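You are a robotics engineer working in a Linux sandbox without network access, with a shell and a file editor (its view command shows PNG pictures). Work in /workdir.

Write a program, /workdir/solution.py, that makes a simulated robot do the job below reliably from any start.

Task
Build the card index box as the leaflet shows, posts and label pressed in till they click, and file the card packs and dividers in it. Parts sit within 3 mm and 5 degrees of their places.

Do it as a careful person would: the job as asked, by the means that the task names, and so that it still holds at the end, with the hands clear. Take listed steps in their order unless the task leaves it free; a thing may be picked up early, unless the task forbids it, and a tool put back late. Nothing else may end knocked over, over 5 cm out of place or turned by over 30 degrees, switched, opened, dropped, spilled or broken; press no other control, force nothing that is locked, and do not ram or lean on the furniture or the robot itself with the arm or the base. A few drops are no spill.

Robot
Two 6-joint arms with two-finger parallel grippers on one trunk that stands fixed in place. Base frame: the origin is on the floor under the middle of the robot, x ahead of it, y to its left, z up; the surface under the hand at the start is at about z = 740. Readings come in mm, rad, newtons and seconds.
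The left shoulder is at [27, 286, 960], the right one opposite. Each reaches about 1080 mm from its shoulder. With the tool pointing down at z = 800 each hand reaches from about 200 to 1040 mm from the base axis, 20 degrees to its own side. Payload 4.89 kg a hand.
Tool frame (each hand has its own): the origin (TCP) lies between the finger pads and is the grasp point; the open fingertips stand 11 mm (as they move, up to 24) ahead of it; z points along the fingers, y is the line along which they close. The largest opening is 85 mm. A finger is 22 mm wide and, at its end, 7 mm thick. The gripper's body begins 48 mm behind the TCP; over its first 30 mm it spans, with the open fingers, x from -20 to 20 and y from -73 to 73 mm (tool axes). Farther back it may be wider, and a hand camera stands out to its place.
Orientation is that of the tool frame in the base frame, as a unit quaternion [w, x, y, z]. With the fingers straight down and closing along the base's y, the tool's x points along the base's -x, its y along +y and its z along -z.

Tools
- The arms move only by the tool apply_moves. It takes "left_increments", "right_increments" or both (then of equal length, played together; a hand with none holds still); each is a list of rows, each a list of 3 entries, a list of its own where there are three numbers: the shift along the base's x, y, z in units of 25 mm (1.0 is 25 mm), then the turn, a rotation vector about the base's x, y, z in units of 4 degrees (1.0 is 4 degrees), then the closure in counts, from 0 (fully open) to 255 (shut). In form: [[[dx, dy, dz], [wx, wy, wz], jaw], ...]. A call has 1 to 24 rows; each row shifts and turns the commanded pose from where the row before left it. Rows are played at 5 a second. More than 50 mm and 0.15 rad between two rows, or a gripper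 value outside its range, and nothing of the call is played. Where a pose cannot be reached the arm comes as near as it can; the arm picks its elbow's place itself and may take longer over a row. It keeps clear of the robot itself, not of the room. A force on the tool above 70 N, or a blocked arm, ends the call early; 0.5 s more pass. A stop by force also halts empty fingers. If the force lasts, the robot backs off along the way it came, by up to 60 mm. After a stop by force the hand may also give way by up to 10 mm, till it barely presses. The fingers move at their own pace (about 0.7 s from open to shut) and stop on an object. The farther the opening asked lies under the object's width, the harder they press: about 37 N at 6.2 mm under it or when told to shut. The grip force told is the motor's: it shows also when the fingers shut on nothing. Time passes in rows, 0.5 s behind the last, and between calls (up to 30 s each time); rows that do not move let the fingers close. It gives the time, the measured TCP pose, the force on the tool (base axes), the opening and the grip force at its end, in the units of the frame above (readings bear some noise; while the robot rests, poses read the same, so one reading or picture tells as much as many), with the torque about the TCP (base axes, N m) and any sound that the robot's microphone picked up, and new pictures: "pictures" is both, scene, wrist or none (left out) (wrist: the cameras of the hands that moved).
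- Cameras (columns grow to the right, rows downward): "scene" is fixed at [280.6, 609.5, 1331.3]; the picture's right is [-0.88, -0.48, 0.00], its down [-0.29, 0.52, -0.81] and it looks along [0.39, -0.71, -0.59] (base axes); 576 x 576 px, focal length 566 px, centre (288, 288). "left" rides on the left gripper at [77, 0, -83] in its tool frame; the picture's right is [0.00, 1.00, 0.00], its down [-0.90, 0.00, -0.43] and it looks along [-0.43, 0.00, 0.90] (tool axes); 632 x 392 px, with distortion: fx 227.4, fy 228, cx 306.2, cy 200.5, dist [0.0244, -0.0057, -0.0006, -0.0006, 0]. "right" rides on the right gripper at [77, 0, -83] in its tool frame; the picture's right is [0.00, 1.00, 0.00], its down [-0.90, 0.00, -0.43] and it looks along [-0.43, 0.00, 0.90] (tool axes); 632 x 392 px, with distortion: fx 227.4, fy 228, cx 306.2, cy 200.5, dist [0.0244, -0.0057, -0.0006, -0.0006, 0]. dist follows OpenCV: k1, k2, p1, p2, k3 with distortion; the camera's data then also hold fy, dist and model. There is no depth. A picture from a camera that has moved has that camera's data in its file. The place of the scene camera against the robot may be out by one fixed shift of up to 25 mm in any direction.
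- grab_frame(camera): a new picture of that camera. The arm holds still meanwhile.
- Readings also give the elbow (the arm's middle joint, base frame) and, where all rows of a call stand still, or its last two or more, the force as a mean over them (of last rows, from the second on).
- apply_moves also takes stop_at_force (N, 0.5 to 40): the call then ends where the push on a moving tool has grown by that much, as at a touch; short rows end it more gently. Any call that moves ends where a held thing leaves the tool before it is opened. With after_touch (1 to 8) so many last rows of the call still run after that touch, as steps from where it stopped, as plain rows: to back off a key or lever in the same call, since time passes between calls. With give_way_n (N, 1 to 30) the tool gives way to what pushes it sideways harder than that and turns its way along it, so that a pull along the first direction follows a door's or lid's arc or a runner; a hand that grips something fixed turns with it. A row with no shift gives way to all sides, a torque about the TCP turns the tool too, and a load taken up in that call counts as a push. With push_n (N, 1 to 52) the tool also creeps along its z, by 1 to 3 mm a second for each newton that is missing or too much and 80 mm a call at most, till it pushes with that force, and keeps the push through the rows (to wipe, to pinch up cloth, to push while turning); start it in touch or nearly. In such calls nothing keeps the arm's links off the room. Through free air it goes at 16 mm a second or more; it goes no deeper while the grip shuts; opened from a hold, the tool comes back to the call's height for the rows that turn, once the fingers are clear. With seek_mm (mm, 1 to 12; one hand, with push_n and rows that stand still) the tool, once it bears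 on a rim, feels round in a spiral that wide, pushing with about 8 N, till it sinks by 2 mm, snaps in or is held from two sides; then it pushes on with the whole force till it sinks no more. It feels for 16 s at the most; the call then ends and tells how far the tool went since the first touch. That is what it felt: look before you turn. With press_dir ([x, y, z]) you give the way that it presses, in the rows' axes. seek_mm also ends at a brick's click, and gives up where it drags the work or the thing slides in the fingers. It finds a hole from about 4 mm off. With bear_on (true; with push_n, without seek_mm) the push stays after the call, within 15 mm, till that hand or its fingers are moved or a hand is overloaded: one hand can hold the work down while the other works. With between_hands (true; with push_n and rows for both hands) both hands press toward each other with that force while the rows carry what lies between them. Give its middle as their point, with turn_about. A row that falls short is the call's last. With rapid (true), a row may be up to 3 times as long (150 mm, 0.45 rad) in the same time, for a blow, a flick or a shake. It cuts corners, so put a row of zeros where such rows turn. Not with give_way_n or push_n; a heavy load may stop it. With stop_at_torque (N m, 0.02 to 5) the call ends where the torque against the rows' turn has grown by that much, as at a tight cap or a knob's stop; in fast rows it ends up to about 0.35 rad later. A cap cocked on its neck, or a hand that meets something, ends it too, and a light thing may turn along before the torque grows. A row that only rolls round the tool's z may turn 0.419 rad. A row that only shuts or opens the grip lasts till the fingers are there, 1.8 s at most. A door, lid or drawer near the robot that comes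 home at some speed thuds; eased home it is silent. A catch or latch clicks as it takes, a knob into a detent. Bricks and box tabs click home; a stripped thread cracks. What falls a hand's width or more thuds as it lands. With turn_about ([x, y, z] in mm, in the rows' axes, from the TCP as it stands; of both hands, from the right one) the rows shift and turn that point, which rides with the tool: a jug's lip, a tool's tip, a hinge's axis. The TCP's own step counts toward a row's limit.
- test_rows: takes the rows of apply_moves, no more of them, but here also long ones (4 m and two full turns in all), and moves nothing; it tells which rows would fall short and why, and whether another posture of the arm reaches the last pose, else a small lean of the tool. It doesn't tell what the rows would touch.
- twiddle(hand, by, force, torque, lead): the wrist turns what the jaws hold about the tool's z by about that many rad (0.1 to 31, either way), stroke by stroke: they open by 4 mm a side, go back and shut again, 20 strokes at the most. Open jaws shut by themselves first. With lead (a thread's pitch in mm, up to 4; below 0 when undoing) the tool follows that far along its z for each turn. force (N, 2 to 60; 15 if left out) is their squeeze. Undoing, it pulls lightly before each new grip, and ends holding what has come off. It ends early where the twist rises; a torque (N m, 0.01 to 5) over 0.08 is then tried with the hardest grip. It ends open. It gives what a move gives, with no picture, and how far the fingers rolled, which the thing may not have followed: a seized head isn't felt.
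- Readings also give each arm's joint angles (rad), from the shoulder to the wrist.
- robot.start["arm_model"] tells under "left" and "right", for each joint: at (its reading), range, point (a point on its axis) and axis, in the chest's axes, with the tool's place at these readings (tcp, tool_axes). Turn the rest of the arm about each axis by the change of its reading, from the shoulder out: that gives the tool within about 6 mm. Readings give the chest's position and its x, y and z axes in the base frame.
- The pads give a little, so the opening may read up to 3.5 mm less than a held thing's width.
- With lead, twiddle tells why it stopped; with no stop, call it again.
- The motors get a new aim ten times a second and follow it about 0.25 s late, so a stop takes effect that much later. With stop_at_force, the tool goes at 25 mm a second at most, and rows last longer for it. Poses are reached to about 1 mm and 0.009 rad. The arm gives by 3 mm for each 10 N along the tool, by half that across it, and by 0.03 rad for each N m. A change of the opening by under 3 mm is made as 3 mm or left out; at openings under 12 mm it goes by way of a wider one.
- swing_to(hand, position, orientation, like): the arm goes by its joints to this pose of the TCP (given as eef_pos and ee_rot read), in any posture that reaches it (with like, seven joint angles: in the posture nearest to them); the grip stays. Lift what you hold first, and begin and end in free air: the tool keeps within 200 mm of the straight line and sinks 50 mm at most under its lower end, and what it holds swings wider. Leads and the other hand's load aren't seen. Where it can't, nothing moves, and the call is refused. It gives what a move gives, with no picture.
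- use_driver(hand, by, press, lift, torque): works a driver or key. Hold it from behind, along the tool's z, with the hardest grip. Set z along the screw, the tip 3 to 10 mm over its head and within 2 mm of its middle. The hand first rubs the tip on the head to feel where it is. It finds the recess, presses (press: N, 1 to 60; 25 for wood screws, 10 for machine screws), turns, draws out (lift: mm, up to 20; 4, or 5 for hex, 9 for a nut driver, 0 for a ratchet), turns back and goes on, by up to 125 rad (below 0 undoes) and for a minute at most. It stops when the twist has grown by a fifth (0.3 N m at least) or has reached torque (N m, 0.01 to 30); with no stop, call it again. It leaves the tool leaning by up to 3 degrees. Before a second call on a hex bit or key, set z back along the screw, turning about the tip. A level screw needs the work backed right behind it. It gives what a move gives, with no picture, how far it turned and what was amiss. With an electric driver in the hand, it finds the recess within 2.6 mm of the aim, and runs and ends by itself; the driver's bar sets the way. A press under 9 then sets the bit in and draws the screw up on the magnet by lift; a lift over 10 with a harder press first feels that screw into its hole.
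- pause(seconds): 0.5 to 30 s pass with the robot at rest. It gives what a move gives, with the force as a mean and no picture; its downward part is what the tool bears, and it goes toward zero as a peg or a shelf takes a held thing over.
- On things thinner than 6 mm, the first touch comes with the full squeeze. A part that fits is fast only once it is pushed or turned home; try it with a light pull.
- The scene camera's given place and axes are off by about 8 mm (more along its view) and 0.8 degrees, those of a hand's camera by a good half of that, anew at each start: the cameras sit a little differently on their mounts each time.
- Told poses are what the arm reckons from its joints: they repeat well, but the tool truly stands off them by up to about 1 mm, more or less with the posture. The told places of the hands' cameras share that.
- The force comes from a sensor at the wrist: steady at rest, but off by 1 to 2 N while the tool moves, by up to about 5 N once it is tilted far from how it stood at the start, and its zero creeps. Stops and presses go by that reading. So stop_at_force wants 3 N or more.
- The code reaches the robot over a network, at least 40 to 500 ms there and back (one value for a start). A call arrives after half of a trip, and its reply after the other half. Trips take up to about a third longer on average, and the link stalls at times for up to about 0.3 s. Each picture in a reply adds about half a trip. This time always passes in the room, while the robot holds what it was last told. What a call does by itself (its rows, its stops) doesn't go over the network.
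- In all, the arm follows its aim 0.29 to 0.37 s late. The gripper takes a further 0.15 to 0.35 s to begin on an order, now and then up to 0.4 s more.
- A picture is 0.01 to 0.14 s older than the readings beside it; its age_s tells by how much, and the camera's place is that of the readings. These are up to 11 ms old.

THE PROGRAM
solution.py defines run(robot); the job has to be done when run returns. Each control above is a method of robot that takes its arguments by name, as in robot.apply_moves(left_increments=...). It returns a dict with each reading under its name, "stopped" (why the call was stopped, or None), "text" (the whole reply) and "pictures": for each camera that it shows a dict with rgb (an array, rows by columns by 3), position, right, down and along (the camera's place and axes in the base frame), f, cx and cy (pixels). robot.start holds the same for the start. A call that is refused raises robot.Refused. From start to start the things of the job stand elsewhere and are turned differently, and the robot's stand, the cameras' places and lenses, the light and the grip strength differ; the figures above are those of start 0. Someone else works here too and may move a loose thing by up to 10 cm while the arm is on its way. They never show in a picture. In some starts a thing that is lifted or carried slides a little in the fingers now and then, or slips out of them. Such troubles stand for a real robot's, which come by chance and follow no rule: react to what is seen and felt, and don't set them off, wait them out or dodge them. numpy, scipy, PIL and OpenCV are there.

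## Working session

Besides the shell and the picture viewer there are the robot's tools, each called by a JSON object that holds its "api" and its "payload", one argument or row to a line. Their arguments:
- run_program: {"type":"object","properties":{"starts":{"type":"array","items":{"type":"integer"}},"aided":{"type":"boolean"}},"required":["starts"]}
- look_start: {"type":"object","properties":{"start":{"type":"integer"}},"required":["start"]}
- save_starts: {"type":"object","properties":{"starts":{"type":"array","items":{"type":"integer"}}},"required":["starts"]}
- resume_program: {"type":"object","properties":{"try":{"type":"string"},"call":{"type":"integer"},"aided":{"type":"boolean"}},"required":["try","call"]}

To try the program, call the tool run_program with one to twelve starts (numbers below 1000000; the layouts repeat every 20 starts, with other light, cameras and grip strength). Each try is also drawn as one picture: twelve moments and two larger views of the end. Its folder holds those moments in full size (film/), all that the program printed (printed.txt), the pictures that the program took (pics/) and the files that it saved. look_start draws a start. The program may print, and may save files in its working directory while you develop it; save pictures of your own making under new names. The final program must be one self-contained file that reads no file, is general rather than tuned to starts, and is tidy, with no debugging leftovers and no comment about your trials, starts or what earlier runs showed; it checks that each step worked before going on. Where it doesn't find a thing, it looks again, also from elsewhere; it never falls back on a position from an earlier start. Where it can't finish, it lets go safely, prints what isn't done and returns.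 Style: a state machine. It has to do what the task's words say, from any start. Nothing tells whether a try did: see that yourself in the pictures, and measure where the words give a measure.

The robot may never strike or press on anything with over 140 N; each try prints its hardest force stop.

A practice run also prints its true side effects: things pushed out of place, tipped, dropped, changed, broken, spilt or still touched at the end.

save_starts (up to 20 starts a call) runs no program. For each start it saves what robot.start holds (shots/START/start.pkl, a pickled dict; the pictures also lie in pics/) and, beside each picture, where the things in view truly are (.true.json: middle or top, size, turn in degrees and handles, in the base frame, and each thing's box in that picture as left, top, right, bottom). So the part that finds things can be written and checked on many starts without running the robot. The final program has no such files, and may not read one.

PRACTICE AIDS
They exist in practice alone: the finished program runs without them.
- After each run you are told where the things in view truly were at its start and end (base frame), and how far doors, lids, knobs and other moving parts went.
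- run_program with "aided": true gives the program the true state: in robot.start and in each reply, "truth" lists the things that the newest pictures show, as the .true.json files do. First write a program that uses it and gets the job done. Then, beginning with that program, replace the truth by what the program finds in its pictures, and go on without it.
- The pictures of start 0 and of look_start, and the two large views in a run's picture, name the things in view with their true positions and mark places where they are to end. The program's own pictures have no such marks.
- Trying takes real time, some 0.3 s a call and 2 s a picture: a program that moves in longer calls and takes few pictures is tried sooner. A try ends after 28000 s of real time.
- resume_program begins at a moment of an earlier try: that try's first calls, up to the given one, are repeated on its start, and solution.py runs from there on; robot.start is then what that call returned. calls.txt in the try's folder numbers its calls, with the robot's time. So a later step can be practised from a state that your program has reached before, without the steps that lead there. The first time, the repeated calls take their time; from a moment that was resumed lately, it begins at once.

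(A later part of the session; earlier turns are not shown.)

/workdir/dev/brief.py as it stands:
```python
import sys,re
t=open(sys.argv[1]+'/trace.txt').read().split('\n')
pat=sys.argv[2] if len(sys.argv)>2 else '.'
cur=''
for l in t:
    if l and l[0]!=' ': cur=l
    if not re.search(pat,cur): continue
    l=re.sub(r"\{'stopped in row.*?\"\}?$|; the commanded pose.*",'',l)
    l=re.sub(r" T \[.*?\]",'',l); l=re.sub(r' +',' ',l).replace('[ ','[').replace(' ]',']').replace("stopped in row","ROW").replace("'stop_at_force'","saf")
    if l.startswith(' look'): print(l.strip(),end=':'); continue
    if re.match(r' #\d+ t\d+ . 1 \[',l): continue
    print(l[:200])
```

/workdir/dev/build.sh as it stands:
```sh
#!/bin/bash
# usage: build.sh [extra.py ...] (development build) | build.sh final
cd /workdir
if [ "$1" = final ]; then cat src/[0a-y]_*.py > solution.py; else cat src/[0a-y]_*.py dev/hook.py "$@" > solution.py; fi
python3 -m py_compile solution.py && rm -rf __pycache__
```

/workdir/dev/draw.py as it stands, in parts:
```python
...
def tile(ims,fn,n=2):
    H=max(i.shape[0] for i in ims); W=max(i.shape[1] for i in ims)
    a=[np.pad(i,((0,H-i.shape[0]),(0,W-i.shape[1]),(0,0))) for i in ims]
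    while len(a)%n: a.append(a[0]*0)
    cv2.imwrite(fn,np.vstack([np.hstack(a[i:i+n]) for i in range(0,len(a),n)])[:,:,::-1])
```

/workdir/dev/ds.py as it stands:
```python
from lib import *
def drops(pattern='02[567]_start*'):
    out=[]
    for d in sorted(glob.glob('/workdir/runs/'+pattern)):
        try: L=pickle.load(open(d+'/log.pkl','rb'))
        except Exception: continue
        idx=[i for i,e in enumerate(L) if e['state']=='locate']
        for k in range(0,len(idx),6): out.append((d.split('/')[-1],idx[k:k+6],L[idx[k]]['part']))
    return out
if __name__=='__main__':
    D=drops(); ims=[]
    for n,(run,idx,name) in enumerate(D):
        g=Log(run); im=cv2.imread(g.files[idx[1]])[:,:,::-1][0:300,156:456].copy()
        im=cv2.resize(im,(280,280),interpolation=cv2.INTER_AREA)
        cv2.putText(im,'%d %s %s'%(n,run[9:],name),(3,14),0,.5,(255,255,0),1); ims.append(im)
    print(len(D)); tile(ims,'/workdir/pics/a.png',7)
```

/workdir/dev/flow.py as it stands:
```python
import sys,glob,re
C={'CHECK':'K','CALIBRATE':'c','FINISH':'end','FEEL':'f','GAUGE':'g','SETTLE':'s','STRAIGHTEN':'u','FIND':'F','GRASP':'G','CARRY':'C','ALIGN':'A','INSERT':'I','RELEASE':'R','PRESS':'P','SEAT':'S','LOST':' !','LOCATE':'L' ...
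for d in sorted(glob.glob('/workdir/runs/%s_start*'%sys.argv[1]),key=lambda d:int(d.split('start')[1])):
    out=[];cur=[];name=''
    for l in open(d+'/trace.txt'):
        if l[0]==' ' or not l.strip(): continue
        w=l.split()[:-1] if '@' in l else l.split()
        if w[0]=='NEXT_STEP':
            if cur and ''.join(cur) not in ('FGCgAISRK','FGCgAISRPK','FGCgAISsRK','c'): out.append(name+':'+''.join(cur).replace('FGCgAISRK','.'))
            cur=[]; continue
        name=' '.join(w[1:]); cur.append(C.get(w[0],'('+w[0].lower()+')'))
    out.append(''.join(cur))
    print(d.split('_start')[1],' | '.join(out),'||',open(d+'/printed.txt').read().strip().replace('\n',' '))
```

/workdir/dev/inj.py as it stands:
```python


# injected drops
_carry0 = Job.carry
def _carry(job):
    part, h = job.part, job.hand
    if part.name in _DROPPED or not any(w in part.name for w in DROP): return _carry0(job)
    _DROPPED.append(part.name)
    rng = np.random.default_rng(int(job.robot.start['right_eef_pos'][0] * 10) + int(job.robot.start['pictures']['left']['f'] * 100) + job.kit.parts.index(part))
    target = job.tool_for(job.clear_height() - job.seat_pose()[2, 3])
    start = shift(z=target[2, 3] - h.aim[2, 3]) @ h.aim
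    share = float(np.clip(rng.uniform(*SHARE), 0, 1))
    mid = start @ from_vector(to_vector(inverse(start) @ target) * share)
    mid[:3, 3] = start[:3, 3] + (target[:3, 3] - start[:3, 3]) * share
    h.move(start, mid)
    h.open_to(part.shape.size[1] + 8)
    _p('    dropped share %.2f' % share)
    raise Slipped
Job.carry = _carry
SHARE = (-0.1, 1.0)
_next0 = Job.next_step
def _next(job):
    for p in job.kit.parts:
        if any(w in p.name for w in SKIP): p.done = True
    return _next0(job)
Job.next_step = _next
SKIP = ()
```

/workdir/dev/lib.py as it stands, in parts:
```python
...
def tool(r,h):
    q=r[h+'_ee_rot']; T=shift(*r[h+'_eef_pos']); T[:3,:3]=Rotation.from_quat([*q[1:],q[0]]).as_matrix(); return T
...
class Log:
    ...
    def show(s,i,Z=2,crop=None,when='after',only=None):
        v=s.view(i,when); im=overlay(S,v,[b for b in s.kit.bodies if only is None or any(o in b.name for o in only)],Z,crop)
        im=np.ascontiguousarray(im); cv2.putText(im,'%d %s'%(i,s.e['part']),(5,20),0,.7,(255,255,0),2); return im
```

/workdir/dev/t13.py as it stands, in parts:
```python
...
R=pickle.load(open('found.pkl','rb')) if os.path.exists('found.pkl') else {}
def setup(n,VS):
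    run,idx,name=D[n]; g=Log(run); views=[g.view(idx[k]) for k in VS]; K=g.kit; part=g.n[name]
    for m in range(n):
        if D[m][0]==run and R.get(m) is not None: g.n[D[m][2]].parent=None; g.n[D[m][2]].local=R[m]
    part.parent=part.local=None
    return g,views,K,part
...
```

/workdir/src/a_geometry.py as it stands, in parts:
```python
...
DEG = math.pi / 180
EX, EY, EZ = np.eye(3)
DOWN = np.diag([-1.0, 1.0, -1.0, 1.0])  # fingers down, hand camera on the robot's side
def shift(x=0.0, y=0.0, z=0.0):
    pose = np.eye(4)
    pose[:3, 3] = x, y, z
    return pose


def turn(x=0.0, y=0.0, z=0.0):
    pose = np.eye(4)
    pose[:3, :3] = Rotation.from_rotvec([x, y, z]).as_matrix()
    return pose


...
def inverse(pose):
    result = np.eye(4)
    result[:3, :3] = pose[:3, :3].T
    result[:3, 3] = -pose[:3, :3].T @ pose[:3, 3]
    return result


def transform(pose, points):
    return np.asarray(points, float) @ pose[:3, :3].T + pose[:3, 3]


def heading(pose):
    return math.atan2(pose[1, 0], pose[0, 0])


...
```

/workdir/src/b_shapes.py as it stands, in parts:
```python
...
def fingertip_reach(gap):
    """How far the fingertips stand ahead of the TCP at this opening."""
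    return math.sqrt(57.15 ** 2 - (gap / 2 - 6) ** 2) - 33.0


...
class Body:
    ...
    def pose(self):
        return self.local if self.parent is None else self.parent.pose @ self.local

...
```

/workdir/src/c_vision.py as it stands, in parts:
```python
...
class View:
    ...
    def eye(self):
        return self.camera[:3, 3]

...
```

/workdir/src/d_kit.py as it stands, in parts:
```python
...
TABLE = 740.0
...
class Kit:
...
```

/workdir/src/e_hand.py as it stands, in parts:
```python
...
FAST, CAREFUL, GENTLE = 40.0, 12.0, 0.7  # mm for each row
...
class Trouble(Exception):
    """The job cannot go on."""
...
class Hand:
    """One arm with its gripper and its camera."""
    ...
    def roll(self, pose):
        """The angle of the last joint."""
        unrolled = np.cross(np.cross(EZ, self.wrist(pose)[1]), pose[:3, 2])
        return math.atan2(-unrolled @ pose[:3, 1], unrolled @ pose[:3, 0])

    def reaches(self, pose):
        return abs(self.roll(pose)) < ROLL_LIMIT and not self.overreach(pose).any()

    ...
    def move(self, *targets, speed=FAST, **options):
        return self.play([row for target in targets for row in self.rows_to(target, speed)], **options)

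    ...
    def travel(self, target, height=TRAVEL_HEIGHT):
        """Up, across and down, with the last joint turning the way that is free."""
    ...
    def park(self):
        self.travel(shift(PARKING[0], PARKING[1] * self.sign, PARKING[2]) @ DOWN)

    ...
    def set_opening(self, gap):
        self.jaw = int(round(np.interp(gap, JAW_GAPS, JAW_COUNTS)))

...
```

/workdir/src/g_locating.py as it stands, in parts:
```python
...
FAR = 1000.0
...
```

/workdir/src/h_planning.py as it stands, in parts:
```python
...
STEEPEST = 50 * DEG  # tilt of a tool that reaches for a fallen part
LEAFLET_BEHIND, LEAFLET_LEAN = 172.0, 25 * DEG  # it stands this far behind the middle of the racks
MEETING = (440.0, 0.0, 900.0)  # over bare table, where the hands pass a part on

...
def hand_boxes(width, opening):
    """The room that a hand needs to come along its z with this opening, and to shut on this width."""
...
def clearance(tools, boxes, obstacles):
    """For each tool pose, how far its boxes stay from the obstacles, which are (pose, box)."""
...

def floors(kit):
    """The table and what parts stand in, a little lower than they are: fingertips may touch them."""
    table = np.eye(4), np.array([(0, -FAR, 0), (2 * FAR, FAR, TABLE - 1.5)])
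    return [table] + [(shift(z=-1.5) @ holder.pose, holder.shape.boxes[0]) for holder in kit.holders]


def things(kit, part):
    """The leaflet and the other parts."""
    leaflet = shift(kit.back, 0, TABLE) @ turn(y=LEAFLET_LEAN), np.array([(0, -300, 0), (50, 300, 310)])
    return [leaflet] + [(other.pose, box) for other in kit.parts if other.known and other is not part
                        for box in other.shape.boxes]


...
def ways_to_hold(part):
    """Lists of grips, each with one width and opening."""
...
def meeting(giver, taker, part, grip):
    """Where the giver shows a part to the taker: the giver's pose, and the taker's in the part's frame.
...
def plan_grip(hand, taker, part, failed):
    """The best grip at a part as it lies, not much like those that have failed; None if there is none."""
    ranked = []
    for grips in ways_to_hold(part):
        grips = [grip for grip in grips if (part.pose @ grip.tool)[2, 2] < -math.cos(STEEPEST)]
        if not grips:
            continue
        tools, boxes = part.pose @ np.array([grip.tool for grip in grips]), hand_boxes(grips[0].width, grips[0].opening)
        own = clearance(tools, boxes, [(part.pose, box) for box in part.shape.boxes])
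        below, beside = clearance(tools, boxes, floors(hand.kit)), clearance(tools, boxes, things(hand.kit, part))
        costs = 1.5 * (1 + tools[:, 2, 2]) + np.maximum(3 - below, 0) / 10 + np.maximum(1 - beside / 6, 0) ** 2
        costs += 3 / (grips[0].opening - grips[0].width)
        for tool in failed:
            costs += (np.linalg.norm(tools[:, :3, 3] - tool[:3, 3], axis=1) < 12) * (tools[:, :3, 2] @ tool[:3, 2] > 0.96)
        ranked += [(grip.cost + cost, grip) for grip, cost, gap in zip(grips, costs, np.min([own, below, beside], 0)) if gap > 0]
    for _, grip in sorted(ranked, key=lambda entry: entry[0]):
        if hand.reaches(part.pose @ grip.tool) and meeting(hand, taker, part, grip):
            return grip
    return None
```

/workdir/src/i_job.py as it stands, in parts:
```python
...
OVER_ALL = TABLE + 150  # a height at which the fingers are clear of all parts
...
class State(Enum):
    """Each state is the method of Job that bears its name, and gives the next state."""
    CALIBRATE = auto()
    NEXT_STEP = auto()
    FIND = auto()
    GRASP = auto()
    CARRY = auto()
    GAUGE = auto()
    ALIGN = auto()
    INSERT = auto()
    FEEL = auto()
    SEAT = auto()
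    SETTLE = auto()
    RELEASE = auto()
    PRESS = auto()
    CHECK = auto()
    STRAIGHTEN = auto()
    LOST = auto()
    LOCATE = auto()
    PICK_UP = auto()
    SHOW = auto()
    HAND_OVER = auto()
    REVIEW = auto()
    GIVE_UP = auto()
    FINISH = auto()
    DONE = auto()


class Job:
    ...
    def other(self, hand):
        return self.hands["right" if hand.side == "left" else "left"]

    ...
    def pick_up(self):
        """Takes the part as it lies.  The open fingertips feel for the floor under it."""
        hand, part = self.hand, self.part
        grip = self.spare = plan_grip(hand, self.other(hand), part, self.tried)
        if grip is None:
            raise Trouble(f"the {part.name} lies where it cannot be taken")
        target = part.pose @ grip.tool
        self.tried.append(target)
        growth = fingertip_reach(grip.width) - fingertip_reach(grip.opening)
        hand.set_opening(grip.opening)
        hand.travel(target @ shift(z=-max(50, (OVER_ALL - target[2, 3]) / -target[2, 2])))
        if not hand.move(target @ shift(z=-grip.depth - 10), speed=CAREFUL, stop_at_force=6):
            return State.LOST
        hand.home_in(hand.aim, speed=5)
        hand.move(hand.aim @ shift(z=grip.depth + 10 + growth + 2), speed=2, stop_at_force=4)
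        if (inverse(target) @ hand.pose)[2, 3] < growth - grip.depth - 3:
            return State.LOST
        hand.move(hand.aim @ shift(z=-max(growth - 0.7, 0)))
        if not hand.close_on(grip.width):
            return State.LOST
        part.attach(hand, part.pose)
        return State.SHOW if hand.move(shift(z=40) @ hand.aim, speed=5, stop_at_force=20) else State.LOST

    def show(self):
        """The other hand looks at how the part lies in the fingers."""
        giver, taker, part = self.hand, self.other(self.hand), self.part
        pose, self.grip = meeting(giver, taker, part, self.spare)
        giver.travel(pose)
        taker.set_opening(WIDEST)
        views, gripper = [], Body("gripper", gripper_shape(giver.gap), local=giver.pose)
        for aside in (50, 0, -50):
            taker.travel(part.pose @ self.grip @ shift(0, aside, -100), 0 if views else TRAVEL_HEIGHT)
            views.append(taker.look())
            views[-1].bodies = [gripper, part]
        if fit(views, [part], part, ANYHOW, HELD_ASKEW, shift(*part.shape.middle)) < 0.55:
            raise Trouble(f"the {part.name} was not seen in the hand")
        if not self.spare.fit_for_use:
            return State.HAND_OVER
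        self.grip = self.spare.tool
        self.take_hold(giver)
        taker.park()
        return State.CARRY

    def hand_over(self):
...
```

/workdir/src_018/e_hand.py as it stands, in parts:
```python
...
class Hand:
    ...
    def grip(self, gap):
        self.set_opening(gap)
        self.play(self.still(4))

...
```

```bash
cd /workdir; python3 dev/flow.py 028; python3 dev/brief.py runs/028_start12 '^(CARRY|LO|PICK|SHOW|HAND|GAUGE|ALIGN|INS|FEEL|SEAT)' | cut -c1-170 | head -130
```

```text
12 post 1:FG !LpwhCCgAIfSRPK | FG !Lp(give_up)end || Cannot go on: the label holder lies where it cannot be taken. Not done: label holder, red divider. cpu 29 s, 132 calls, 34 looks
LOST post 1 @42
 #43 t102 l 5 [599.7 420. 1170.2] e [-0.3 0. 0.2] F [-0.3 0.6 0.] gap 85.2 0.0 
 #44 t104 r 5 [582.8 -84. 966.5] e [-0.11 0.05 -0.3] F [-0.1 0.2 -0.2] gap 24.0 0.0 
 #45 t105 l 2 [600.1 419.9 1120.8] e [0.1 -0.1 0.8] F [-0.1 -0.3 0.4] gap 85.2 0.0 
LOCATE post 1 @45
 #46 t108 r 11 [640.1 -83.8 955.6] e [0.13 0.4 -0.69] F [-0.8 -0.6 0.6] gap 85.2 0.0 
look 17: #48 t111 r 4 [561.3 -84.5 963.9] e [-0.93 -0.3 0.23] F [0.4 -0.1 0.2] gap 85.2 0.0 
look 18: #50 t114 r 4 [605.7 -165.4 946.1] e [-0.3 0.32 -0.14] F [-2.3 0.7 0.5] gap 85.2 0.1 
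look 19: #52 t118 r 7 [606.4 -2.7 945.9] e [0.38 0.01 -0.22] F [1.1 -2. -0.7] gap 85.2 0.1 
look 20: fit base 1 sup 0.95 [-0.19 -0.09 -0.04 -0. 0. 0.]
 fit base 1 sup 0.95 [-0.19 -0.09 -0.04 -0. 0. 0.]
 fit card rack 8 sup 0.89 [-0.16 -0.39 -0.08 0. 0. 0.05]
 fit card rack 8 sup 0.89 [-0.16 -0.39 -0.08 0. 0. 0.05]
 fit panel rack 1 sup 0.90 [-1.69 0.69 -0.01 -0. 0. -0.28]
 fit panel rack 1 sup 0.90 [-1.69 0.69 -0.01 -0. 0. -0.28]
 located (array([547.25, -99.27, 746.98]), array([0., -1., 0.]), 'sup 0.72')
 -> truth [0.4 1. -0.7 0. 90.] base [0.5 -0.6 0. -0.3 0.]
PICK_UP post 1 @53
 plan w16 o28 d9 tip [0. -1. 27.] tilt 0 clr 6.6 43.5 at [551.55 -94.07 770.1]
 #54 t134 r 24 [550.9 -94.2 890.] e [-0.41 -0.33 0.] F [-0.6 0.2 0.3] gap 27.6 0.1 
 #55 t139 r 9 {saf: 6} [550.9 -94.3 788.7] e [-0.61 -0.26 -0.4] F [0.2 0.1 -0.1] gap 27.6 0.1 
 #57 t143 r 11 {saf: 4} [550.8 -94.1 767.1] e [-0.75 -0.03 -0.47] F [0.4 -0.4 0.1] gap 27.6 0.1 
 #59 t146 r 4 [550.8 -94.1 767.1] e [-0.75 -0.03 -0.47] F [0.1 -0.5 0.] gap 16.0 31.9 
 #60 t149 r 8 {saf: 20} [550.8 -93.9 807.3] e [-0.75 0.17 -0.27] F [0.3 -0.3 0.] gap 16.0 31.8 
SHOW post 1 @60
 #61 t154 r 24 [487.8 -54.5 974.2] e [47.8 -33.38 62.63] F [-0.1 -0.1 0.] gap 16.0 32.4 
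 #62 t159 r 17 [438.4 -22.9 910.9] e [-1.6 -1.78 -0.67] F [-3.2 1.3 0.5] gap 16.0 32.0 
 #63 t162 l 14 [438.2 126.9 962.7] e [-0.53 -0.24 0.12] F [-0.5 1.1 -0.4] gap 85.2 0.1 
look 21: #65 t165 l 2 [439.2 91.7 997.9] e [0.47 0.05 0.11] F [-0.9 0.9 -1.4] gap 85.2 0.1 
look 22: #67 t167 l 2 [439.4 56.4 1032.7] e [0.66 0.25 -0.31] F [-0.8 1.3 -2.] gap 85.2 0.0 
look 23: fit post 1 1 sup 0.83 [1.09 1.73 0.3 -0.25 -0.68 0.27]
 -> truth [-1.8 -0.7 -0.2 0.5 45.] base [52.1 -28.2 0. 0.7 0.]
HAND_OVER post 1 @68
 #69 t171 l 4 [439.5 89.3 999.8] e [-0.17 -0.78 0.06] F [-0.3 0.8 -1.1] gap 30.4 0.1 
 #70 t173 l 6 [438.9 43.3 952.8] e [0.43 -0.51 0.12] F [-0.5 1.6 -0.9] gap 30.4 0.1 
 #71 t176 l 12 {saf: 5} [437.4 19.1 929.] e [-0.45 -0.88 0.55] F [-0.4 1.4 -0.5] gap 30.4 0.0 
 #72 t178 l 4 [437.4 19.4 928.7] e [-0.45 -0.58 0.25] F [-0.7 3.7 -0.5] gap 16.0 31.7 
 #73 t180 r 4 [438.4 -23.3 911.4] e [-1.6 -2.18 -0.17] F [-3.1 1.5 1.3] gap 28.0 0.0 
 #74 t182 r 5 [438.6 -58.8 946.7] e [-1.4 -2.33 -0.23] F [-3.4 1.5 1.3] gap 28.0 0.1 
 #75 t187 r 19 [598.1 -422.1 1119.9] e [-1.9 -2.1 -0.1] F [0.3 0.1 0.9] gap 28.0 0.0 
CARRY post 1 @75
 #76 t192 l 24 [539.5 39.7 918.7] e [-9.82 -3.15 1.89] F [-0.5 0.6 0.1] gap 16.0 32.3 
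 #77 t194 l 3 [549.8 41.3 917.5] e [0.48 -1.55 0.69] F [0. 0.4 0.1] gap 16.0 31.7 
look 24: fit post 1 1 sup 0.68 [-0.22 0.01 -0. 0. 0.03 -0.]
 fit base 1 sup 0.27 [0.65 0.1 -0. 0. 0. 1.05]
 fit base 1 sup 0.21 [-4.61 7.18 0. -0. -0. 1.05]
 #79 t201 l 24 [696.9 3.8 1037.2] e [-12.58 2.66 -5.73] F [-0.3 1. -0.8] gap 16.0 31.6 
 #80 t202 l 3 [710.7 0.9 1042.3] e [1.22 -0.24 -0.63] F [-0.3 1. -0.9] gap 16.0 31.9 
look 25: fit base 1 sup 0.37 [4.17 -4.76 8.91 -0.11 0.69 -0.12]
 fit base 1 sup 0.32 [-0.01 0.72 8.79 -0.06 -0.04 -0.11]
 fit base 1 sup 0.31 [-2.3 5.94 13.89 -0.36 -0.33 0.03]
 fit base 1 sup 0.33 [0.63 -1.02 9.31 -0.08 0.1 -0.09]
 fit base 1 sup 0.87 [0.12 1.6 0.53 0.11 -0.08 0.29]
 fit base 1 sup 0.41 [-2.01 6.82 -12.05 0.13 0.06 0.32]
 fit base 1 sup 0.62 [-0.42 11.36 2.75 -0.29 0.24 0.25]
 fit base 1 sup 0.36 [1.89 11.92 -12.43 -0.45 -0.25 0.29]
 -> truth [-1.9 -0.2 -0.6 -0.7 12.] base [2. 0. 0. -0.3 0.]
CARRY post 1 @81
 #82 t210 l 24 [609.3 30.4 922.6] e [3.68 -1.72 5.79] F [0.7 0. -0.1] gap 16.0 31.8 
 #83 t212 l 2 [604.5 31.6 917.7] e [-1.12 -0.52 0.89] F [-0.2 0.5 -0.3] gap 16.0 31.8 
look 26: fit post 1 1 sup 0.67 [-0.23 0.01 -0. 0. 0.03 -0.]
 fit base 1 sup 0.98 [0.18 0.36 0.06 -0. 0. 0.04]
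 fit base 1 sup 0.98 [0.18 0.36 0.06 -0. 0. 0.04]
 -> truth [0.5 -0.6 -1. -0.4 1.] base [1.8 -0.3 -0.1 -0.3 0.]
GAUGE post 1 @84
 #85 t217 l 8 {saf: 5} [607.8 29.2 841.4] e [0.89 -0.01 -0.54] F [-0.4 0.4 0.] gap 16.0 31.9 
 #86 t218 l 2 [607.3 29.7 838.3] e [1.28 0.48 -0.19] F [0.1 0.7 0.1] gap 16.0 31.7 
 at [0.39 -3.07 20.36 0.1 0.12 0.13]
 #87 t223 l 24 {saf: 4} [607.5 29.5 826.8] e [1.52 0.27 4.68] F [-0.1 -0.3 1.2] gap 16.0 31.6 ROW 21 (left hand): touch
 at [0.65 -3.35 8.86 0.08 0.01 0.13]
ALIGN post 1 @87
 #88 t224 l 2 [605.2 32.2 834.3] e [-0.25 -0.2 -0.5] F [-0.1 0. -0.2] gap 16.0 32.0 
look 27: fit post 1 1 sup 0.78 [-1.02 0.01 0. 0. 0.05 -0.]
 fit base 1 sup 0.98 [0.11 -0.11 0.13 -0.01 0. -0.]
 fit base 1 sup 0.98 [0.11 -0.11 0.13 -0.01 0. -0.]
 -> off seat [-2.69 0.83 15.53 0.13 0.27 -0.41]
 -> truth [0.4 -0.1 0.4 0.1 1.] base [1.7 -0.2 -0.1 -0.3 0.]
INSERT post 1 @89
 #90 t227 l 2 [607.9 32.2 829.5] e [1.05 -0.46 0.64] F [0.3 0.2 0.2] gap 16.0 31.7 
 #91 t228 l 2 [606.5 33.3 828.9] e [0.84 0.21 0.68] F [0.2 0.2 0.] gap 16.0 31.8 
 #92 t229 l 2 [606.7 32. 828.6] e [0.84 -0.42 0.42] F [0. 0.4 -0.4] gap 16.0 31.9 
 #93 t231 l 2 [607.5 32.6 828.8] e [1.63 -0.44 0.36] F [-0.2 0.5 0.1] gap 16.0 31.8 
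 #94 t232 l 2 [606.1 32.7 829.1] e [1.02 -0.37 0.6] F [0.1 0.3 0.3] gap 16.0 32.4 
 #95 t233 l 2 [606.2 32.7 829.6] e [0.52 -0.3 1.34] F [0.3 0.3 -0.3] gap 16.0 31.7 
 at [-0.45 0.25 10.74 0.11 0.15 -0.34]
 #96 t236 l 12 {saf: 6} [606.3 32.6 826.5] e [0.64 -0.41 6.48] F [-0.4 0.9 0.8] gap 16.0 31.8 ROW 9 (left hand): touch
 at [-0.39 0.12 7.64 0.11 0.15 -0.34]
FEEL post 1 @96
 #97 t242 l 2 {'push_n': 8, 'seek_mm': 4} [609.1 31.5 820.] e [2.8 -1.1 -6.5] F [0.3 0.5 1.6] gap 16.0 32.2 ROW 2 (left hand): it sank and bears again, or is {'the left t
 at [1.73 -1.62 1.14 0.35 0.22 -0.34]
SEAT post 1 @97
 at [1.73 -1.62 1.14 0.35 0.22 -0.34]
 #98 t244 l 4 {saf: 8} [609.2 31.4 819.8] e [0.12 -0.11 2.94] F [-1. 1. 7.2] gap 16.0 32.1 
 at [1.79 -1.75 0.94 0.35 0.22 -0.34]
LOST label holder @119
 #120 t295 l 5 [600.2 420.2 1169.5] e [0.2 0.2 -0.5] F [-0.5 0.4 -0.4] gap 32.0 0.1 
 #121 t297 r 5 [637.5 -145.4 940.7] e [-0.88 -1.08 -0.21] F [-0.5 0.7 -0.4] gap 12.8 0.1 
 #122 t298 l 2 [600.1 420.1 1119.5] e [0.1 0.1 -0.5] F [-0.2 0.3 0.3] gap 32.0 0.1 
LOCATE label holder @122
 #123 t301 r 8 [694.7 -145.1 955.8] e [-0.51 -0.75 -0.49] F [-0.6 -0.4 0.1] gap 85.2 0.0 
look 30: #125 t304 r 4 [616.7 -144.9 963.6] e [-0.76 -0.55 -0.07] F [0. 0.3 0.2] gap 85.2 0.1 
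look 31: #127 t307 r 4 [661.8 -225.7 945.5] e [0.56 0.17 -0.74] F [-2.3 0.6 0.8] gap 85.2 0.1 
look 32: #129 t310 r 7 [661. -62.7 947.1] e [-0.25 0.15 0.98] F [0.7 -1.7 -0.8] gap 85.2 0.0 
look 33: fit base 2 sup 0.88 [1.41 0.15 -0.04 -0. 0. -0.13]
 fit base 2 sup 0.88 [1.41 0.15 -0.04 -0. 0. -0.13]
 fit card rack 7 sup 0.86 [-0.1 -0.53 -0.07 0. 0. -0.04]
 fit card rack 7 sup 0.86 [-0.1 -0.53 -0.07 0. 0. -0.04]
 fit panel rack 1 sup 0.90 [-0.5 -0.23 -0. -0. 0. -0.07]
 fit panel rack 1 sup 0.90 [-0.5 -0.23 -0. -0. 0. -0.07]
 located (array([640.88, -125.95, 750.08]), array([0.03, 0.75, 0.66]), 'sup 0.74')
 -> truth [-0.1 1.4 -0.2 -1. 55.] base [-0.4 0.4 0. 0.5 0.]
PICK_UP label holder @130
 plan none
```

View /workdir/runs/028_start12/film.png

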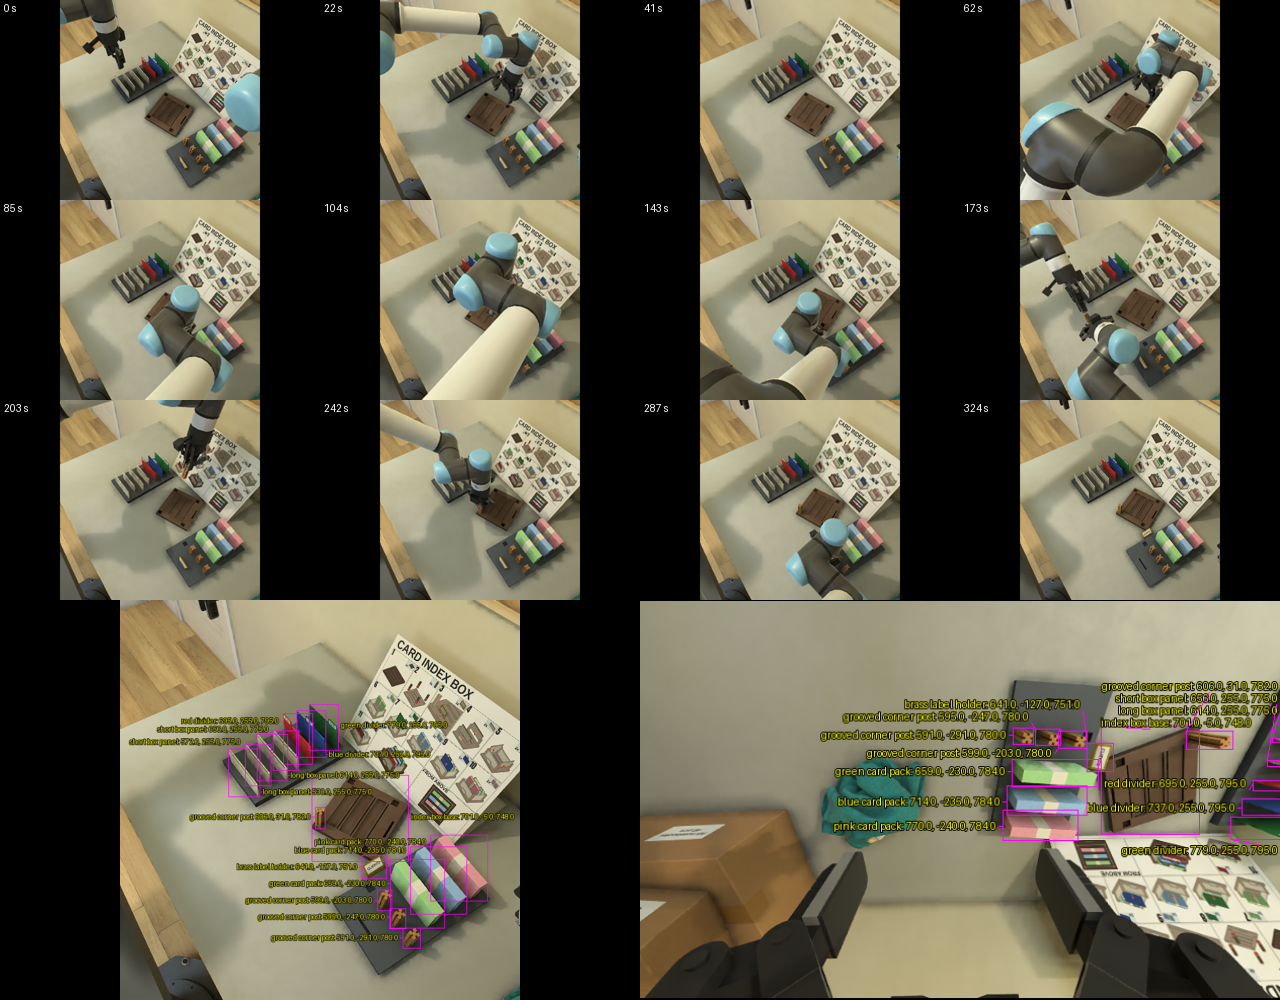

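```bash
cd /workdir/dev; cat >> lib.py <<'E'
def restore(run,call,state=None):
    E=[e for e in pickle.load(open('/workdir/runs/%s/states.pkl'%run,'rb')) if e[0]==call and state in (None,e[1])][-1]; d=E[2]
    K=Kit(); H={}
    for s in ('left','right'):
        h=Hand.__new__(Hand); vars(h).update(d['hands'][s]); h.kit=K; H[s]=h
    names={b.name:b for b in K.bodies}; names.update(H)
    for k,(p,loc) in d['kit'].items(): names[k].parent,names[k].local=names.get(p),loc
    for k,v in d['parts'].items(): names[k].done,names[k].last_seen=v
    K.back=d['back']; a=H[d['hand']]; b=H['left' if a.side=='right' else 'right']
    return K,a,b,names[d['part']],d
def why(K,a,b,part,n=6):
    rows=[]
    for grips in ways_to_hold(part):
        grips=[q for q in grips if (part.pose@q.tool)[2,2]<-math.cos(STEEPEST)]
        if not grips: continue
        T=part.pose@np.array([q.tool for q in grips]); B=hand_boxes(grips[0].width,grips[0].opening)
        own=clearance(T,B,[(part.pose,x) for x in part.shape.boxes]); fl=clearance(T,B,floors(K))
        names=['leaflet']+[o.name for o in K.parts if o.known and o is not part for _ in o.shape.boxes]
        th=np.array([clearance(T,B,[o]) for o in things(K,part)])
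        for i,q in enumerate(grips):
            if own[i]>0: rows.append((min(fl[i],th[:,i].min()),fl[i],th[:,i].min(),names[th[:,i].argmin()],q))
    rows.sort(key=lambda r:-r[0]); k=0
    for r in rows:
        q=r[4]; re=a.reaches(part.pose@q.tool); m=meeting(a,b,part,q) is not None
        if k<n or (m and re): print('   fl %.1f th %.1f %s'%r[1:4],'w%d o%d d%d'%(q.width,q.opening,q.depth),np.round(transform(q.tool,[0,0,fingertip_reach(q.width)])),q.tool[:3,2],'roll %.0f'%(a.roll(part.pose@q.tool)/DEG),'reach',re,'meet',m)
        k+=1
        if m and re and k>n: break
E
python3 - <<'E'
from lib import *
K,a,b,part,d=restore('028_start12',130,'pick_up'); print(part.pose); why(K,a,b,part,10)
g=Log('028_start12'); tile([g.show(i,4,(236,40,396,200),only=['label']) for i in (30,31,32,33)],'/workdir/pics/a.png',4)
E
```

```text
[[  -1.     -0.      0.04  640.12]
 [   0.04   -0.66    0.75 -138.72]
 [   0.03    0.75    0.66  738.87]
 [   0.      0.      0.      1.  ]]
   fl 4.3 th 16.9 green pack w50 o56 d4 [ 0. -2. 17.] [ 0.   -0.77 -0.64] roll 106 reach True meet False
   fl 4.3 th 9.8 green pack w50 o56 d4 [ 0. -2. 17.] [ 0.   -0.77 -0.64] roll -74 reach True meet False
   fl 4.2 th 16.9 green pack w50 o62 d4 [ 0. -2. 17.] [ 0.   -0.77 -0.64] roll 106 reach True meet False
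   fl 4.2 th 9.8 green pack w50 o62 d4 [ 0. -2. 17.] [ 0.   -0.77 -0.64] roll -74 reach True meet False
   fl 3.7 th 21.8 green pack w50 o62 d15 [ 0.  0. 19.] [ 0.   -0.64 -0.77] roll -70 reach True meet False
   fl 3.7 th 21.8 green pack w50 o56 d15 [ 0.  0. 19.] [ 0.   -0.64 -0.77] roll -70 reach True meet False
   fl 3.7 th 27.4 green pack w50 o62 d15 [ 0.  0. 19.] [ 0.   -0.64 -0.77] roll 110 reach True meet False
   fl 3.7 th 27.4 green pack w50 o56 d15 [ 0.  0. 19.] [ 0.   -0.64 -0.77] roll 110 reach True meet False
   fl 3.3 th 32.5 green pack w50 o56 d1 [ 0.  0. 33.] [ 0.   -0.64 -0.77] roll -69 reach True meet False
   fl 3.3 th 24.9 post 1 w50 o56 d1 [ 0.  0. 33.] [ 0.   -0.64 -0.77] roll 111 reach True meet False
   fl -8.3 th -0.3 post 1 w5 o11 d14 [ 0.  0. 20.] [ 0.  0. -1.] roll -137 reach True meet True
```

View /workdir/pics/a.png

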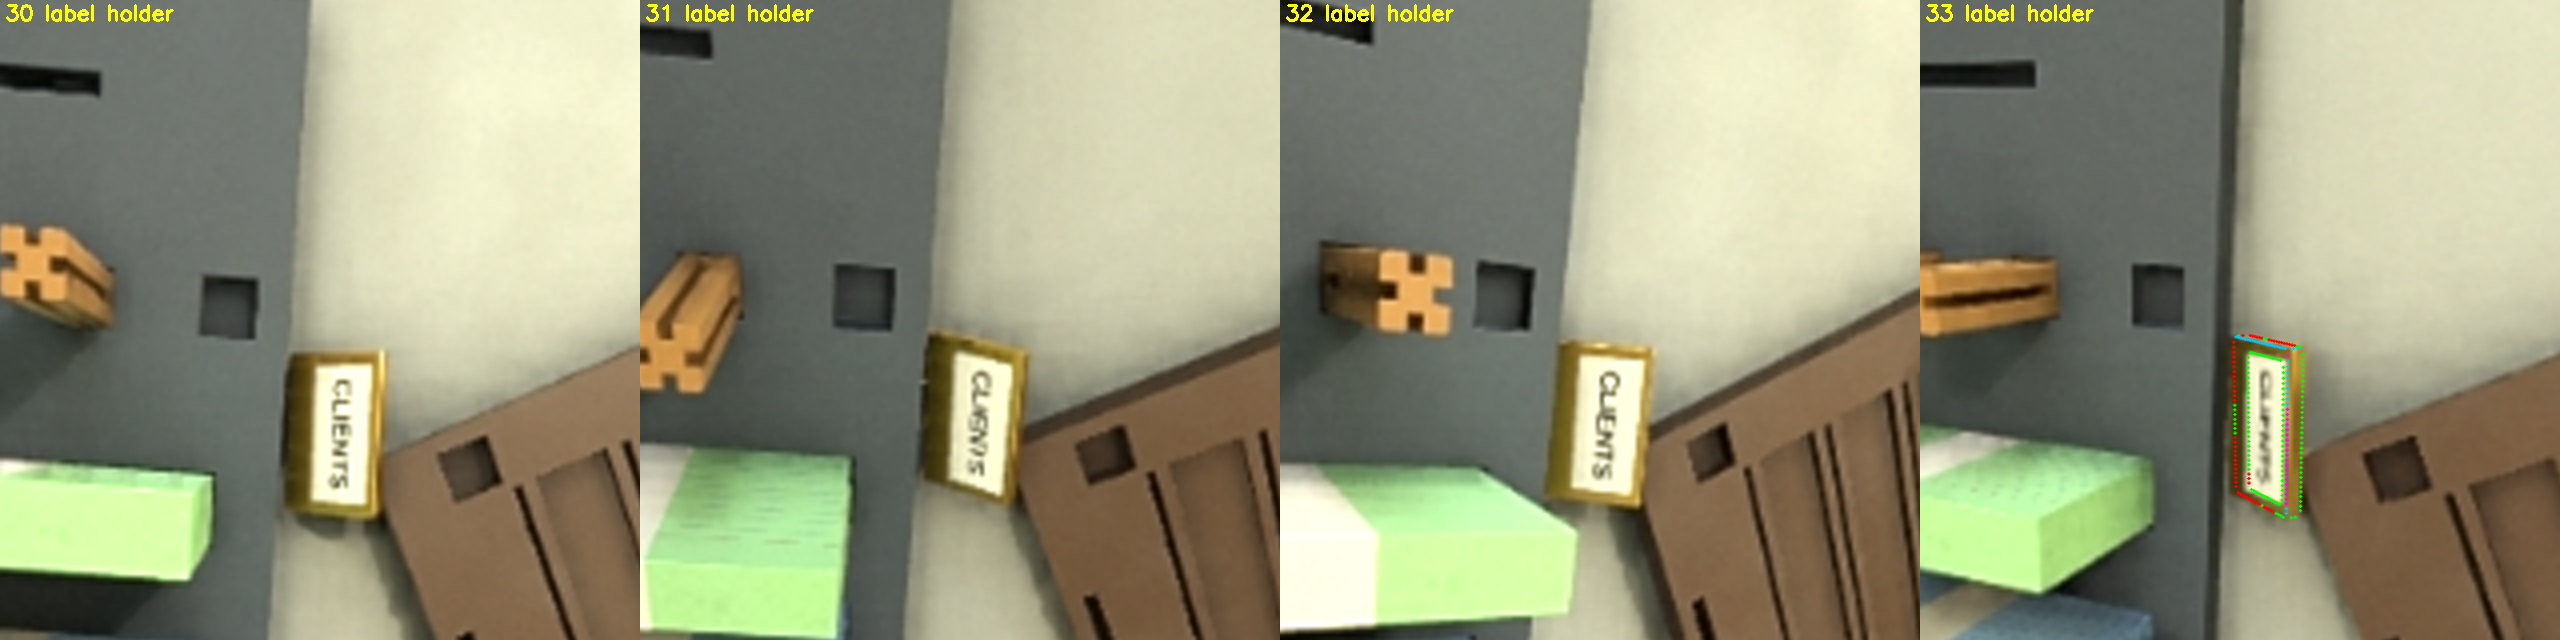

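```bash
cd /workdir; python3 - <<'E'
p='src/h_planning.py'; s=open(p).read()
a=s.index("def floors(kit):"); b=s.index("def things(kit, part):")
s=s[:a]+'''def floors(kit):
    """The table, the racks and the base, a little lower than they are: fingertips may touch them."""
    table = np.eye(4), np.array([(0, -FAR, 0), (2 * FAR, FAR, TABLE - 1.5)])
    return [table] + [(shift(z=-1.5) @ holder.pose, holder.shape.boxes[0]) for holder in kit.holders]


'''+s[b:]
a=s.index("    for _, grip in sorted(ranked")
s=s[:a]+'''    grips = [grip for _, grip in sorted(ranked, key=lambda entry: entry[0]) if hand.reaches(part.pose @ grip.tool)]
    return next((grip for grip in grips if meeting(hand, taker, part, grip)), grips[0] if grips else None)


def plan_drag(hand, part):
    """Where to press on a part, and the step by which to slide it to more room; None if there is none."""
    shape, up = part.shape, np.abs(part.pose[2, :3]).argmax()
    face = np.eye(3)[up] * np.sign(part.pose[2, up]) / 2
    spots = [np.roll([0, a, b], up) for a, b in ((0, 0), (0.25, 0), (-0.25, 0), (0, 0.25), (0, -0.25))]
    points = transform(part.pose, shape.middle + (face + spots) * shape.core) + EZ * fingertip_reach(DRAG_GAP)
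    tools = [shift(*point) @ turn(z=yaw * DEG) @ DOWN for point in points for yaw in (0, 45, -45, 90, -90)]
    holders, others, options = floors(hand.kit)[1:], things(hand.kit, part), []
    for angle in np.arange(0, 360, 15) * DEG:
        steps = np.array([shift(far * math.cos(angle), far * math.sin(angle)) for far in range(0, 161, 10)])
        below, beside = (clearance(steps @ part.pose, np.array(shape.boxes), each) for each in (holders, others))
        free = np.minimum(below - min(below[0], 0), beside - min(beside[0], 0)) > -1
        gains = np.minimum(beside, 50) + np.minimum(below, 20) - 0.1 * np.linalg.norm(steps[:, :3, 3], axis=1)
        paths = (steps @ np.array(tools)[:, None]).reshape(-1, 4, 4)
        clear = clearance(paths, hand_boxes(DRAG_GAP, DRAG_GAP), holders + others).reshape(len(tools), -1) > 1
        for number, index in zip(*np.nonzero(np.logical_and.accumulate(clear & free, axis=1))):
            options.append((gains[index] - gains[0] - 0.2 * number, tools[number], steps[index]))
    for gain, tool, step in sorted(options, key=lambda option: -option[0]):
        if gain > 0 and hand.reaches(tool) and hand.reaches(step @ tool):
            return tool, step
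    return None


'''
s=s.replace("MEETING = (","DRAG_GAP = 16.0  # between the fingertips that slide a part\nMEETING = (")
open(p,'w').write(s)

p='src/i_job.py'; s=open(p).read()
s=s.replace("""    SHOW = auto()
""","""    DRAG = auto()
    LAY_DOWN = auto()
    SHOW = auto()
""")
s=s.replace("""            raise Trouble(f"the {part.name} lies where it cannot be taken")
        target""","""            return State.DRAG
        target""")
s=s.replace('''    def show(self):
        """The other hand looks at how the part lies in the fingers."""
        giver, taker, part = self.hand, self.other(self.hand), self.part
        pose, self.grip = meeting(giver, taker, part, self.spare)
''','''    def drag(self):
        """Slides a part, under the fingertips, out of a place that is too narrow for a grip."""
        hand, part = self.hand, self.part
        plan = plan_drag(hand, part)
        if plan is None:
            raise Trouble(f"the {part.name} lies where it cannot be taken")
        tool, step = plan
        hand.set_opening(DRAG_GAP)
        hand.travel(shift(z=OVER_ALL - tool[2, 3]) @ tool)
        if hand.move(shift(z=15) @ tool, speed=CAREFUL, stop_at_force=6):
            hand.move(shift(z=-10) @ tool, speed=2, stop_at_force=4)
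            hand.move(step @ hand.aim, speed=4, push_n=6, stop_at_force=12)
            part.local = hand.pose @ inverse(tool) @ part.pose
        return State.LOST

    def lay_down(self):
        """Puts the part on the bare table, where it can be taken in a better way."""
        hand, part = self.hand, self.part
        target = shift(*MEETING) @ DOWN
        hand.travel(target)
        lowest = transform(part.pose, part.shape.points)[:, 2].min()
        hand.move(shift(z=TABLE - lowest - 20) @ target, speed=4, stop_at_force=4)
        return State.LOST

    def show(self):
        """The other hand looks at how the part lies in the fingers."""
        giver, taker, part = self.hand, self.other(self.hand), self.part
        poses = meeting(giver, taker, part, self.spare)
        if poses is None:
            return State.LAY_DOWN
        pose, self.grip = poses
''')
s=s.replace("""            raise Trouble(f"the {part.name} was not seen in the hand")
""","""            taker.park()
            return State.LAY_DOWN
""")
open(p,'w').write(s)
p='dev/flow.py'; s=open(p).read()
s=s.replace("'DRAG':'d'","'DRAG':'d','LAY_DOWN':'y'")
open(p,'w').write(s)
E
cat > dev/t22.py <<'E'
import sys; sys.argv=[sys.argv[0],'0']+sys.argv[1:]
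from t13 import *
for n in sel:
    g,views,K,part=setup(n,[0]); part.local=R[n]
    if not K.panel_rack.known: K.panel_rack.local=shift(y=470)@K.card_rack.pose
    K.back=K.card_rack.pose[0,3]+172
    H={}
    for s in ('left','right'):
        h=Hand.__new__(Hand); h.side=s; h.sign=1 if s=='left' else -1; h.kit=K; H[s]=h
    a=H[part.kind.side]; b=H['left' if a.side=='right' else 'right']; t0=time.time()
    G=plan_grip(a,b,part,[]); t1=time.time(); r=plan_drag(a,part)
    print(n,part.name,'grip',G and (G.width,meeting(a,b,part,G) is not None),'drag',r and (r[0][:3,3],round(heading(r[0])/DEG),r[1][:3,3]),'%.1f %.1f'%(t1-t0,time.time()-t1),end=' ')
    if r: part.local=r[1]@part.local; G=plan_grip(a,b,part,[]); print('then',G and (G.width,meeting(a,b,part,G) is not None),end='')
    print()
E
cd dev; python3 t22.py 3,23,24,30,32,37,39,40
```

```text
3 post 2 grip (np.float64(16.0), False) drag (array([ 572.77, -245.34,  813.7 ]), 180, array([-91.92,  91.92,   0.  ])) 0.3 0.7 then (np.float64(16.0), True)
23 right panel grip (np.float64(58.0), False) drag (array([635.94, -33.51, 783.39]), 180, array([-7.07,  7.07,  0.  ])) 0.4 0.9 then (np.float64(58.0), False)
24 green divider grip None drag None 0.4 0.9 
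30 blue divider grip (np.float64(2.0), False) drag None 0.4 0.9 
32 red divider grip None drag (array([489.23,  93.5 , 773.09]), 180, array([-50.,   0.,   0.])) 0.4 0.9 then None
37 green divider grip None drag (array([795.71, 200.02, 784.32]), 180, array([-25. , -43.3,   0. ])) 0.4 0.9 then (np.float64(80.0), True)
39 pink pack grip None drag (array([ 802.02, -214.28,  799.83]), 180, array([ -33.65, -125.57,    0.  ])) 0.4 0.9 then (np.float64(76.0), True)
40 red divider grip None drag None 0.5 0.9 
```

```bash
cd /workdir/dev; cat > t23.py <<'E'
exec(open('t22.py').read().split("    G=plan_grip")[0]+"""
    print(n,part.pose)
    holders, others = floors(K)[1:], things(K, part)
    for angle in np.arange(135, 240, 15) * DEG:
        steps = np.array([shift(far * math.cos(angle), far * math.sin(angle)) for far in range(0, 161, 20)])
        below, beside = (clearance(steps @ part.pose, np.array(part.shape.boxes), each) for each in (holders, others))
        print(round(angle/DEG),np.round(below),np.round(beside))
""")
E
python3 t23.py 24,40
```

```text
24 [[  0.99  -0.     0.15 703.45]
 [ -0.14   0.26   0.95 110.64]
 [ -0.04  -0.96   0.26 743.51]
 [  0.     0.     0.     1.  ]]
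135 [ -1.  -2.  -5.  -9. -13. -17. -17. -17. -17.] [  2. -14. -19. -18. -18. -13.   1.  15.  29.]
150 [ -1.  -1.  -3.  -6.  -9. -11. -14. -16. -17.] [  2. -17. -13. -18. -15.   3.  20.  37.  55.]
165 [-1.  1. -1. -2. -3. -5. -6. -8. -9.] [  2. -12.  -3. -15.  -7.  13.  32.  51.  71.]
180 [-1. -4. -6. -6. -5.  1.  2.  2.  2.] [ 2. -7. -2. -7. -4. 13. 20. 27. 34.]
195 [ -1.  -8.  -9. -10. -11. -11. -10.  -9.  -9.] [ 2. -2.  2.  1. -0.  6. 10. 11. 11.]
210 [ -1.  -9. -12. -14. -15. -15. -15. -15. -15.] [ 2.  2. -0. -3. -6. -7.  1.  0. -2.]
225 [ -1. -10. -13. -14. -15. -15. -15. -15. -15.] [  2.   1.  -3.  -6. -10. -13. -10. -10. -12.]
40 [[ -0.97   0.11   0.24 633.15]
 [ -0.26  -0.41  -0.87 159.11]
 [  0.01  -0.9    0.43 739.69]
 [  0.     0.     0.     1.  ]]
135 [  0.  -8. -14. -18. -18. -18. -18. -18. -18.] [ -0.   2.  20.  37.  54.  72.  89. 106. 124.]
150 [  0.  -6. -10. -15. -18. -18. -18. -18. -18.] [-0. -1. 13. 27. 42. 56. 70. 84. 98.]
165 [  0.  -4.  -6.  -9. -11. -13. -16. -18. -18.] [-0. -4.  5. 15. 25. 35. 45. 55. 65.]
180 [ 0. -0. -0. -1. -1. -1. -2. -2. -2.] [-0. -6. -4.  1.  6. 11. 21. 36. 41.]
195 [ 0.  5. 10. 14. 14. 14. 14. 14. 14.] [-0. -7. -7. -7. -7.  1. -1. -0.  6.]
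210 [ 0. 10. 10.  8.  5.  3.  1. -1. -4.] [ -0.  -4.  -9. -14. -17. -10. -15. -18.  -2.]
225 [  0.  10.   6.   1.  -3.  -7. -11. -16. -16.] [ -0.  -9. -16. -14. -19. -19. -19. -18. -12.]
```

```bash
cd /workdir; python3 - <<'E'
p='src/h_planning.py'; s=open(p).read()
s=s.replace("""        free = np.minimum(below - min(below[0], 0), beside - min(beside[0], 0)) > -1
        gains = np.minimum(beside, 50) + np.minimum(below, 20) - 0.1 * np.linalg.norm(steps[:, :3, 3], axis=1)
""","""        graze = np.minimum.accumulate(np.minimum(np.minimum(below, beside), 0))
        gains = np.minimum(beside, 50) + np.minimum(below, 20) + 2 * graze - np.arange(len(steps))
""").replace("np.logical_and.accumulate(clear & free, axis=1)","np.logical_and.accumulate(clear & (graze > -9), axis=1)")
open(p,'w').write(s)
E
cd dev; python3 t22.py 3,23,24,30,32,37,39,40; cd ..
cat > dev/m.py <<'E'
_CAP=500; _RESUME=('028_start12',130); DROP=('post 1','label','red divider'); SKIP=('post 2','post 3','post 4','panel','pack','green div','blue div'); SHARE=(0.2,0.6)
E
dev/build.sh dev/inj.py dev/m.py
```

```text
3 post 2 grip (np.float64(16.0), False) drag (array([ 572.77, -245.34,  813.7 ]), 180, array([-91.92,  91.92,   0.  ])) 0.3 0.7 then (np.float64(16.0), True)
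23 right panel grip (np.float64(58.0), False) drag (array([635.94, -33.51, 783.39]), 180, array([-7.07,  7.07,  0.  ])) 0.5 0.9 then (np.float64(58.0), False)
24 green divider grip None drag (array([709.46, 148.51, 779.05]), -90, array([-160.,    0.,    0.])) 0.4 0.9 then (np.float64(80.0), True)
30 blue divider grip (np.float64(2.0), False) drag None 0.5 0.9 
32 red divider grip None drag (array([489.23,  93.5 , 773.09]), 180, array([-50.,   0.,   0.])) 0.4 0.9 then None
37 green divider grip None drag None 0.4 0.9 
39 pink pack grip None drag (array([ 802.02, -214.28,  799.83]), 180, array([ -60.  , -103.92,    0.  ])) 0.5 0.9 then (np.float64(76.0), True)
40 red divider grip None drag (array([642.63, 124.63, 781.77]), 180, array([-160.,    0.,    0.])) 0.4 0.9 then None
```

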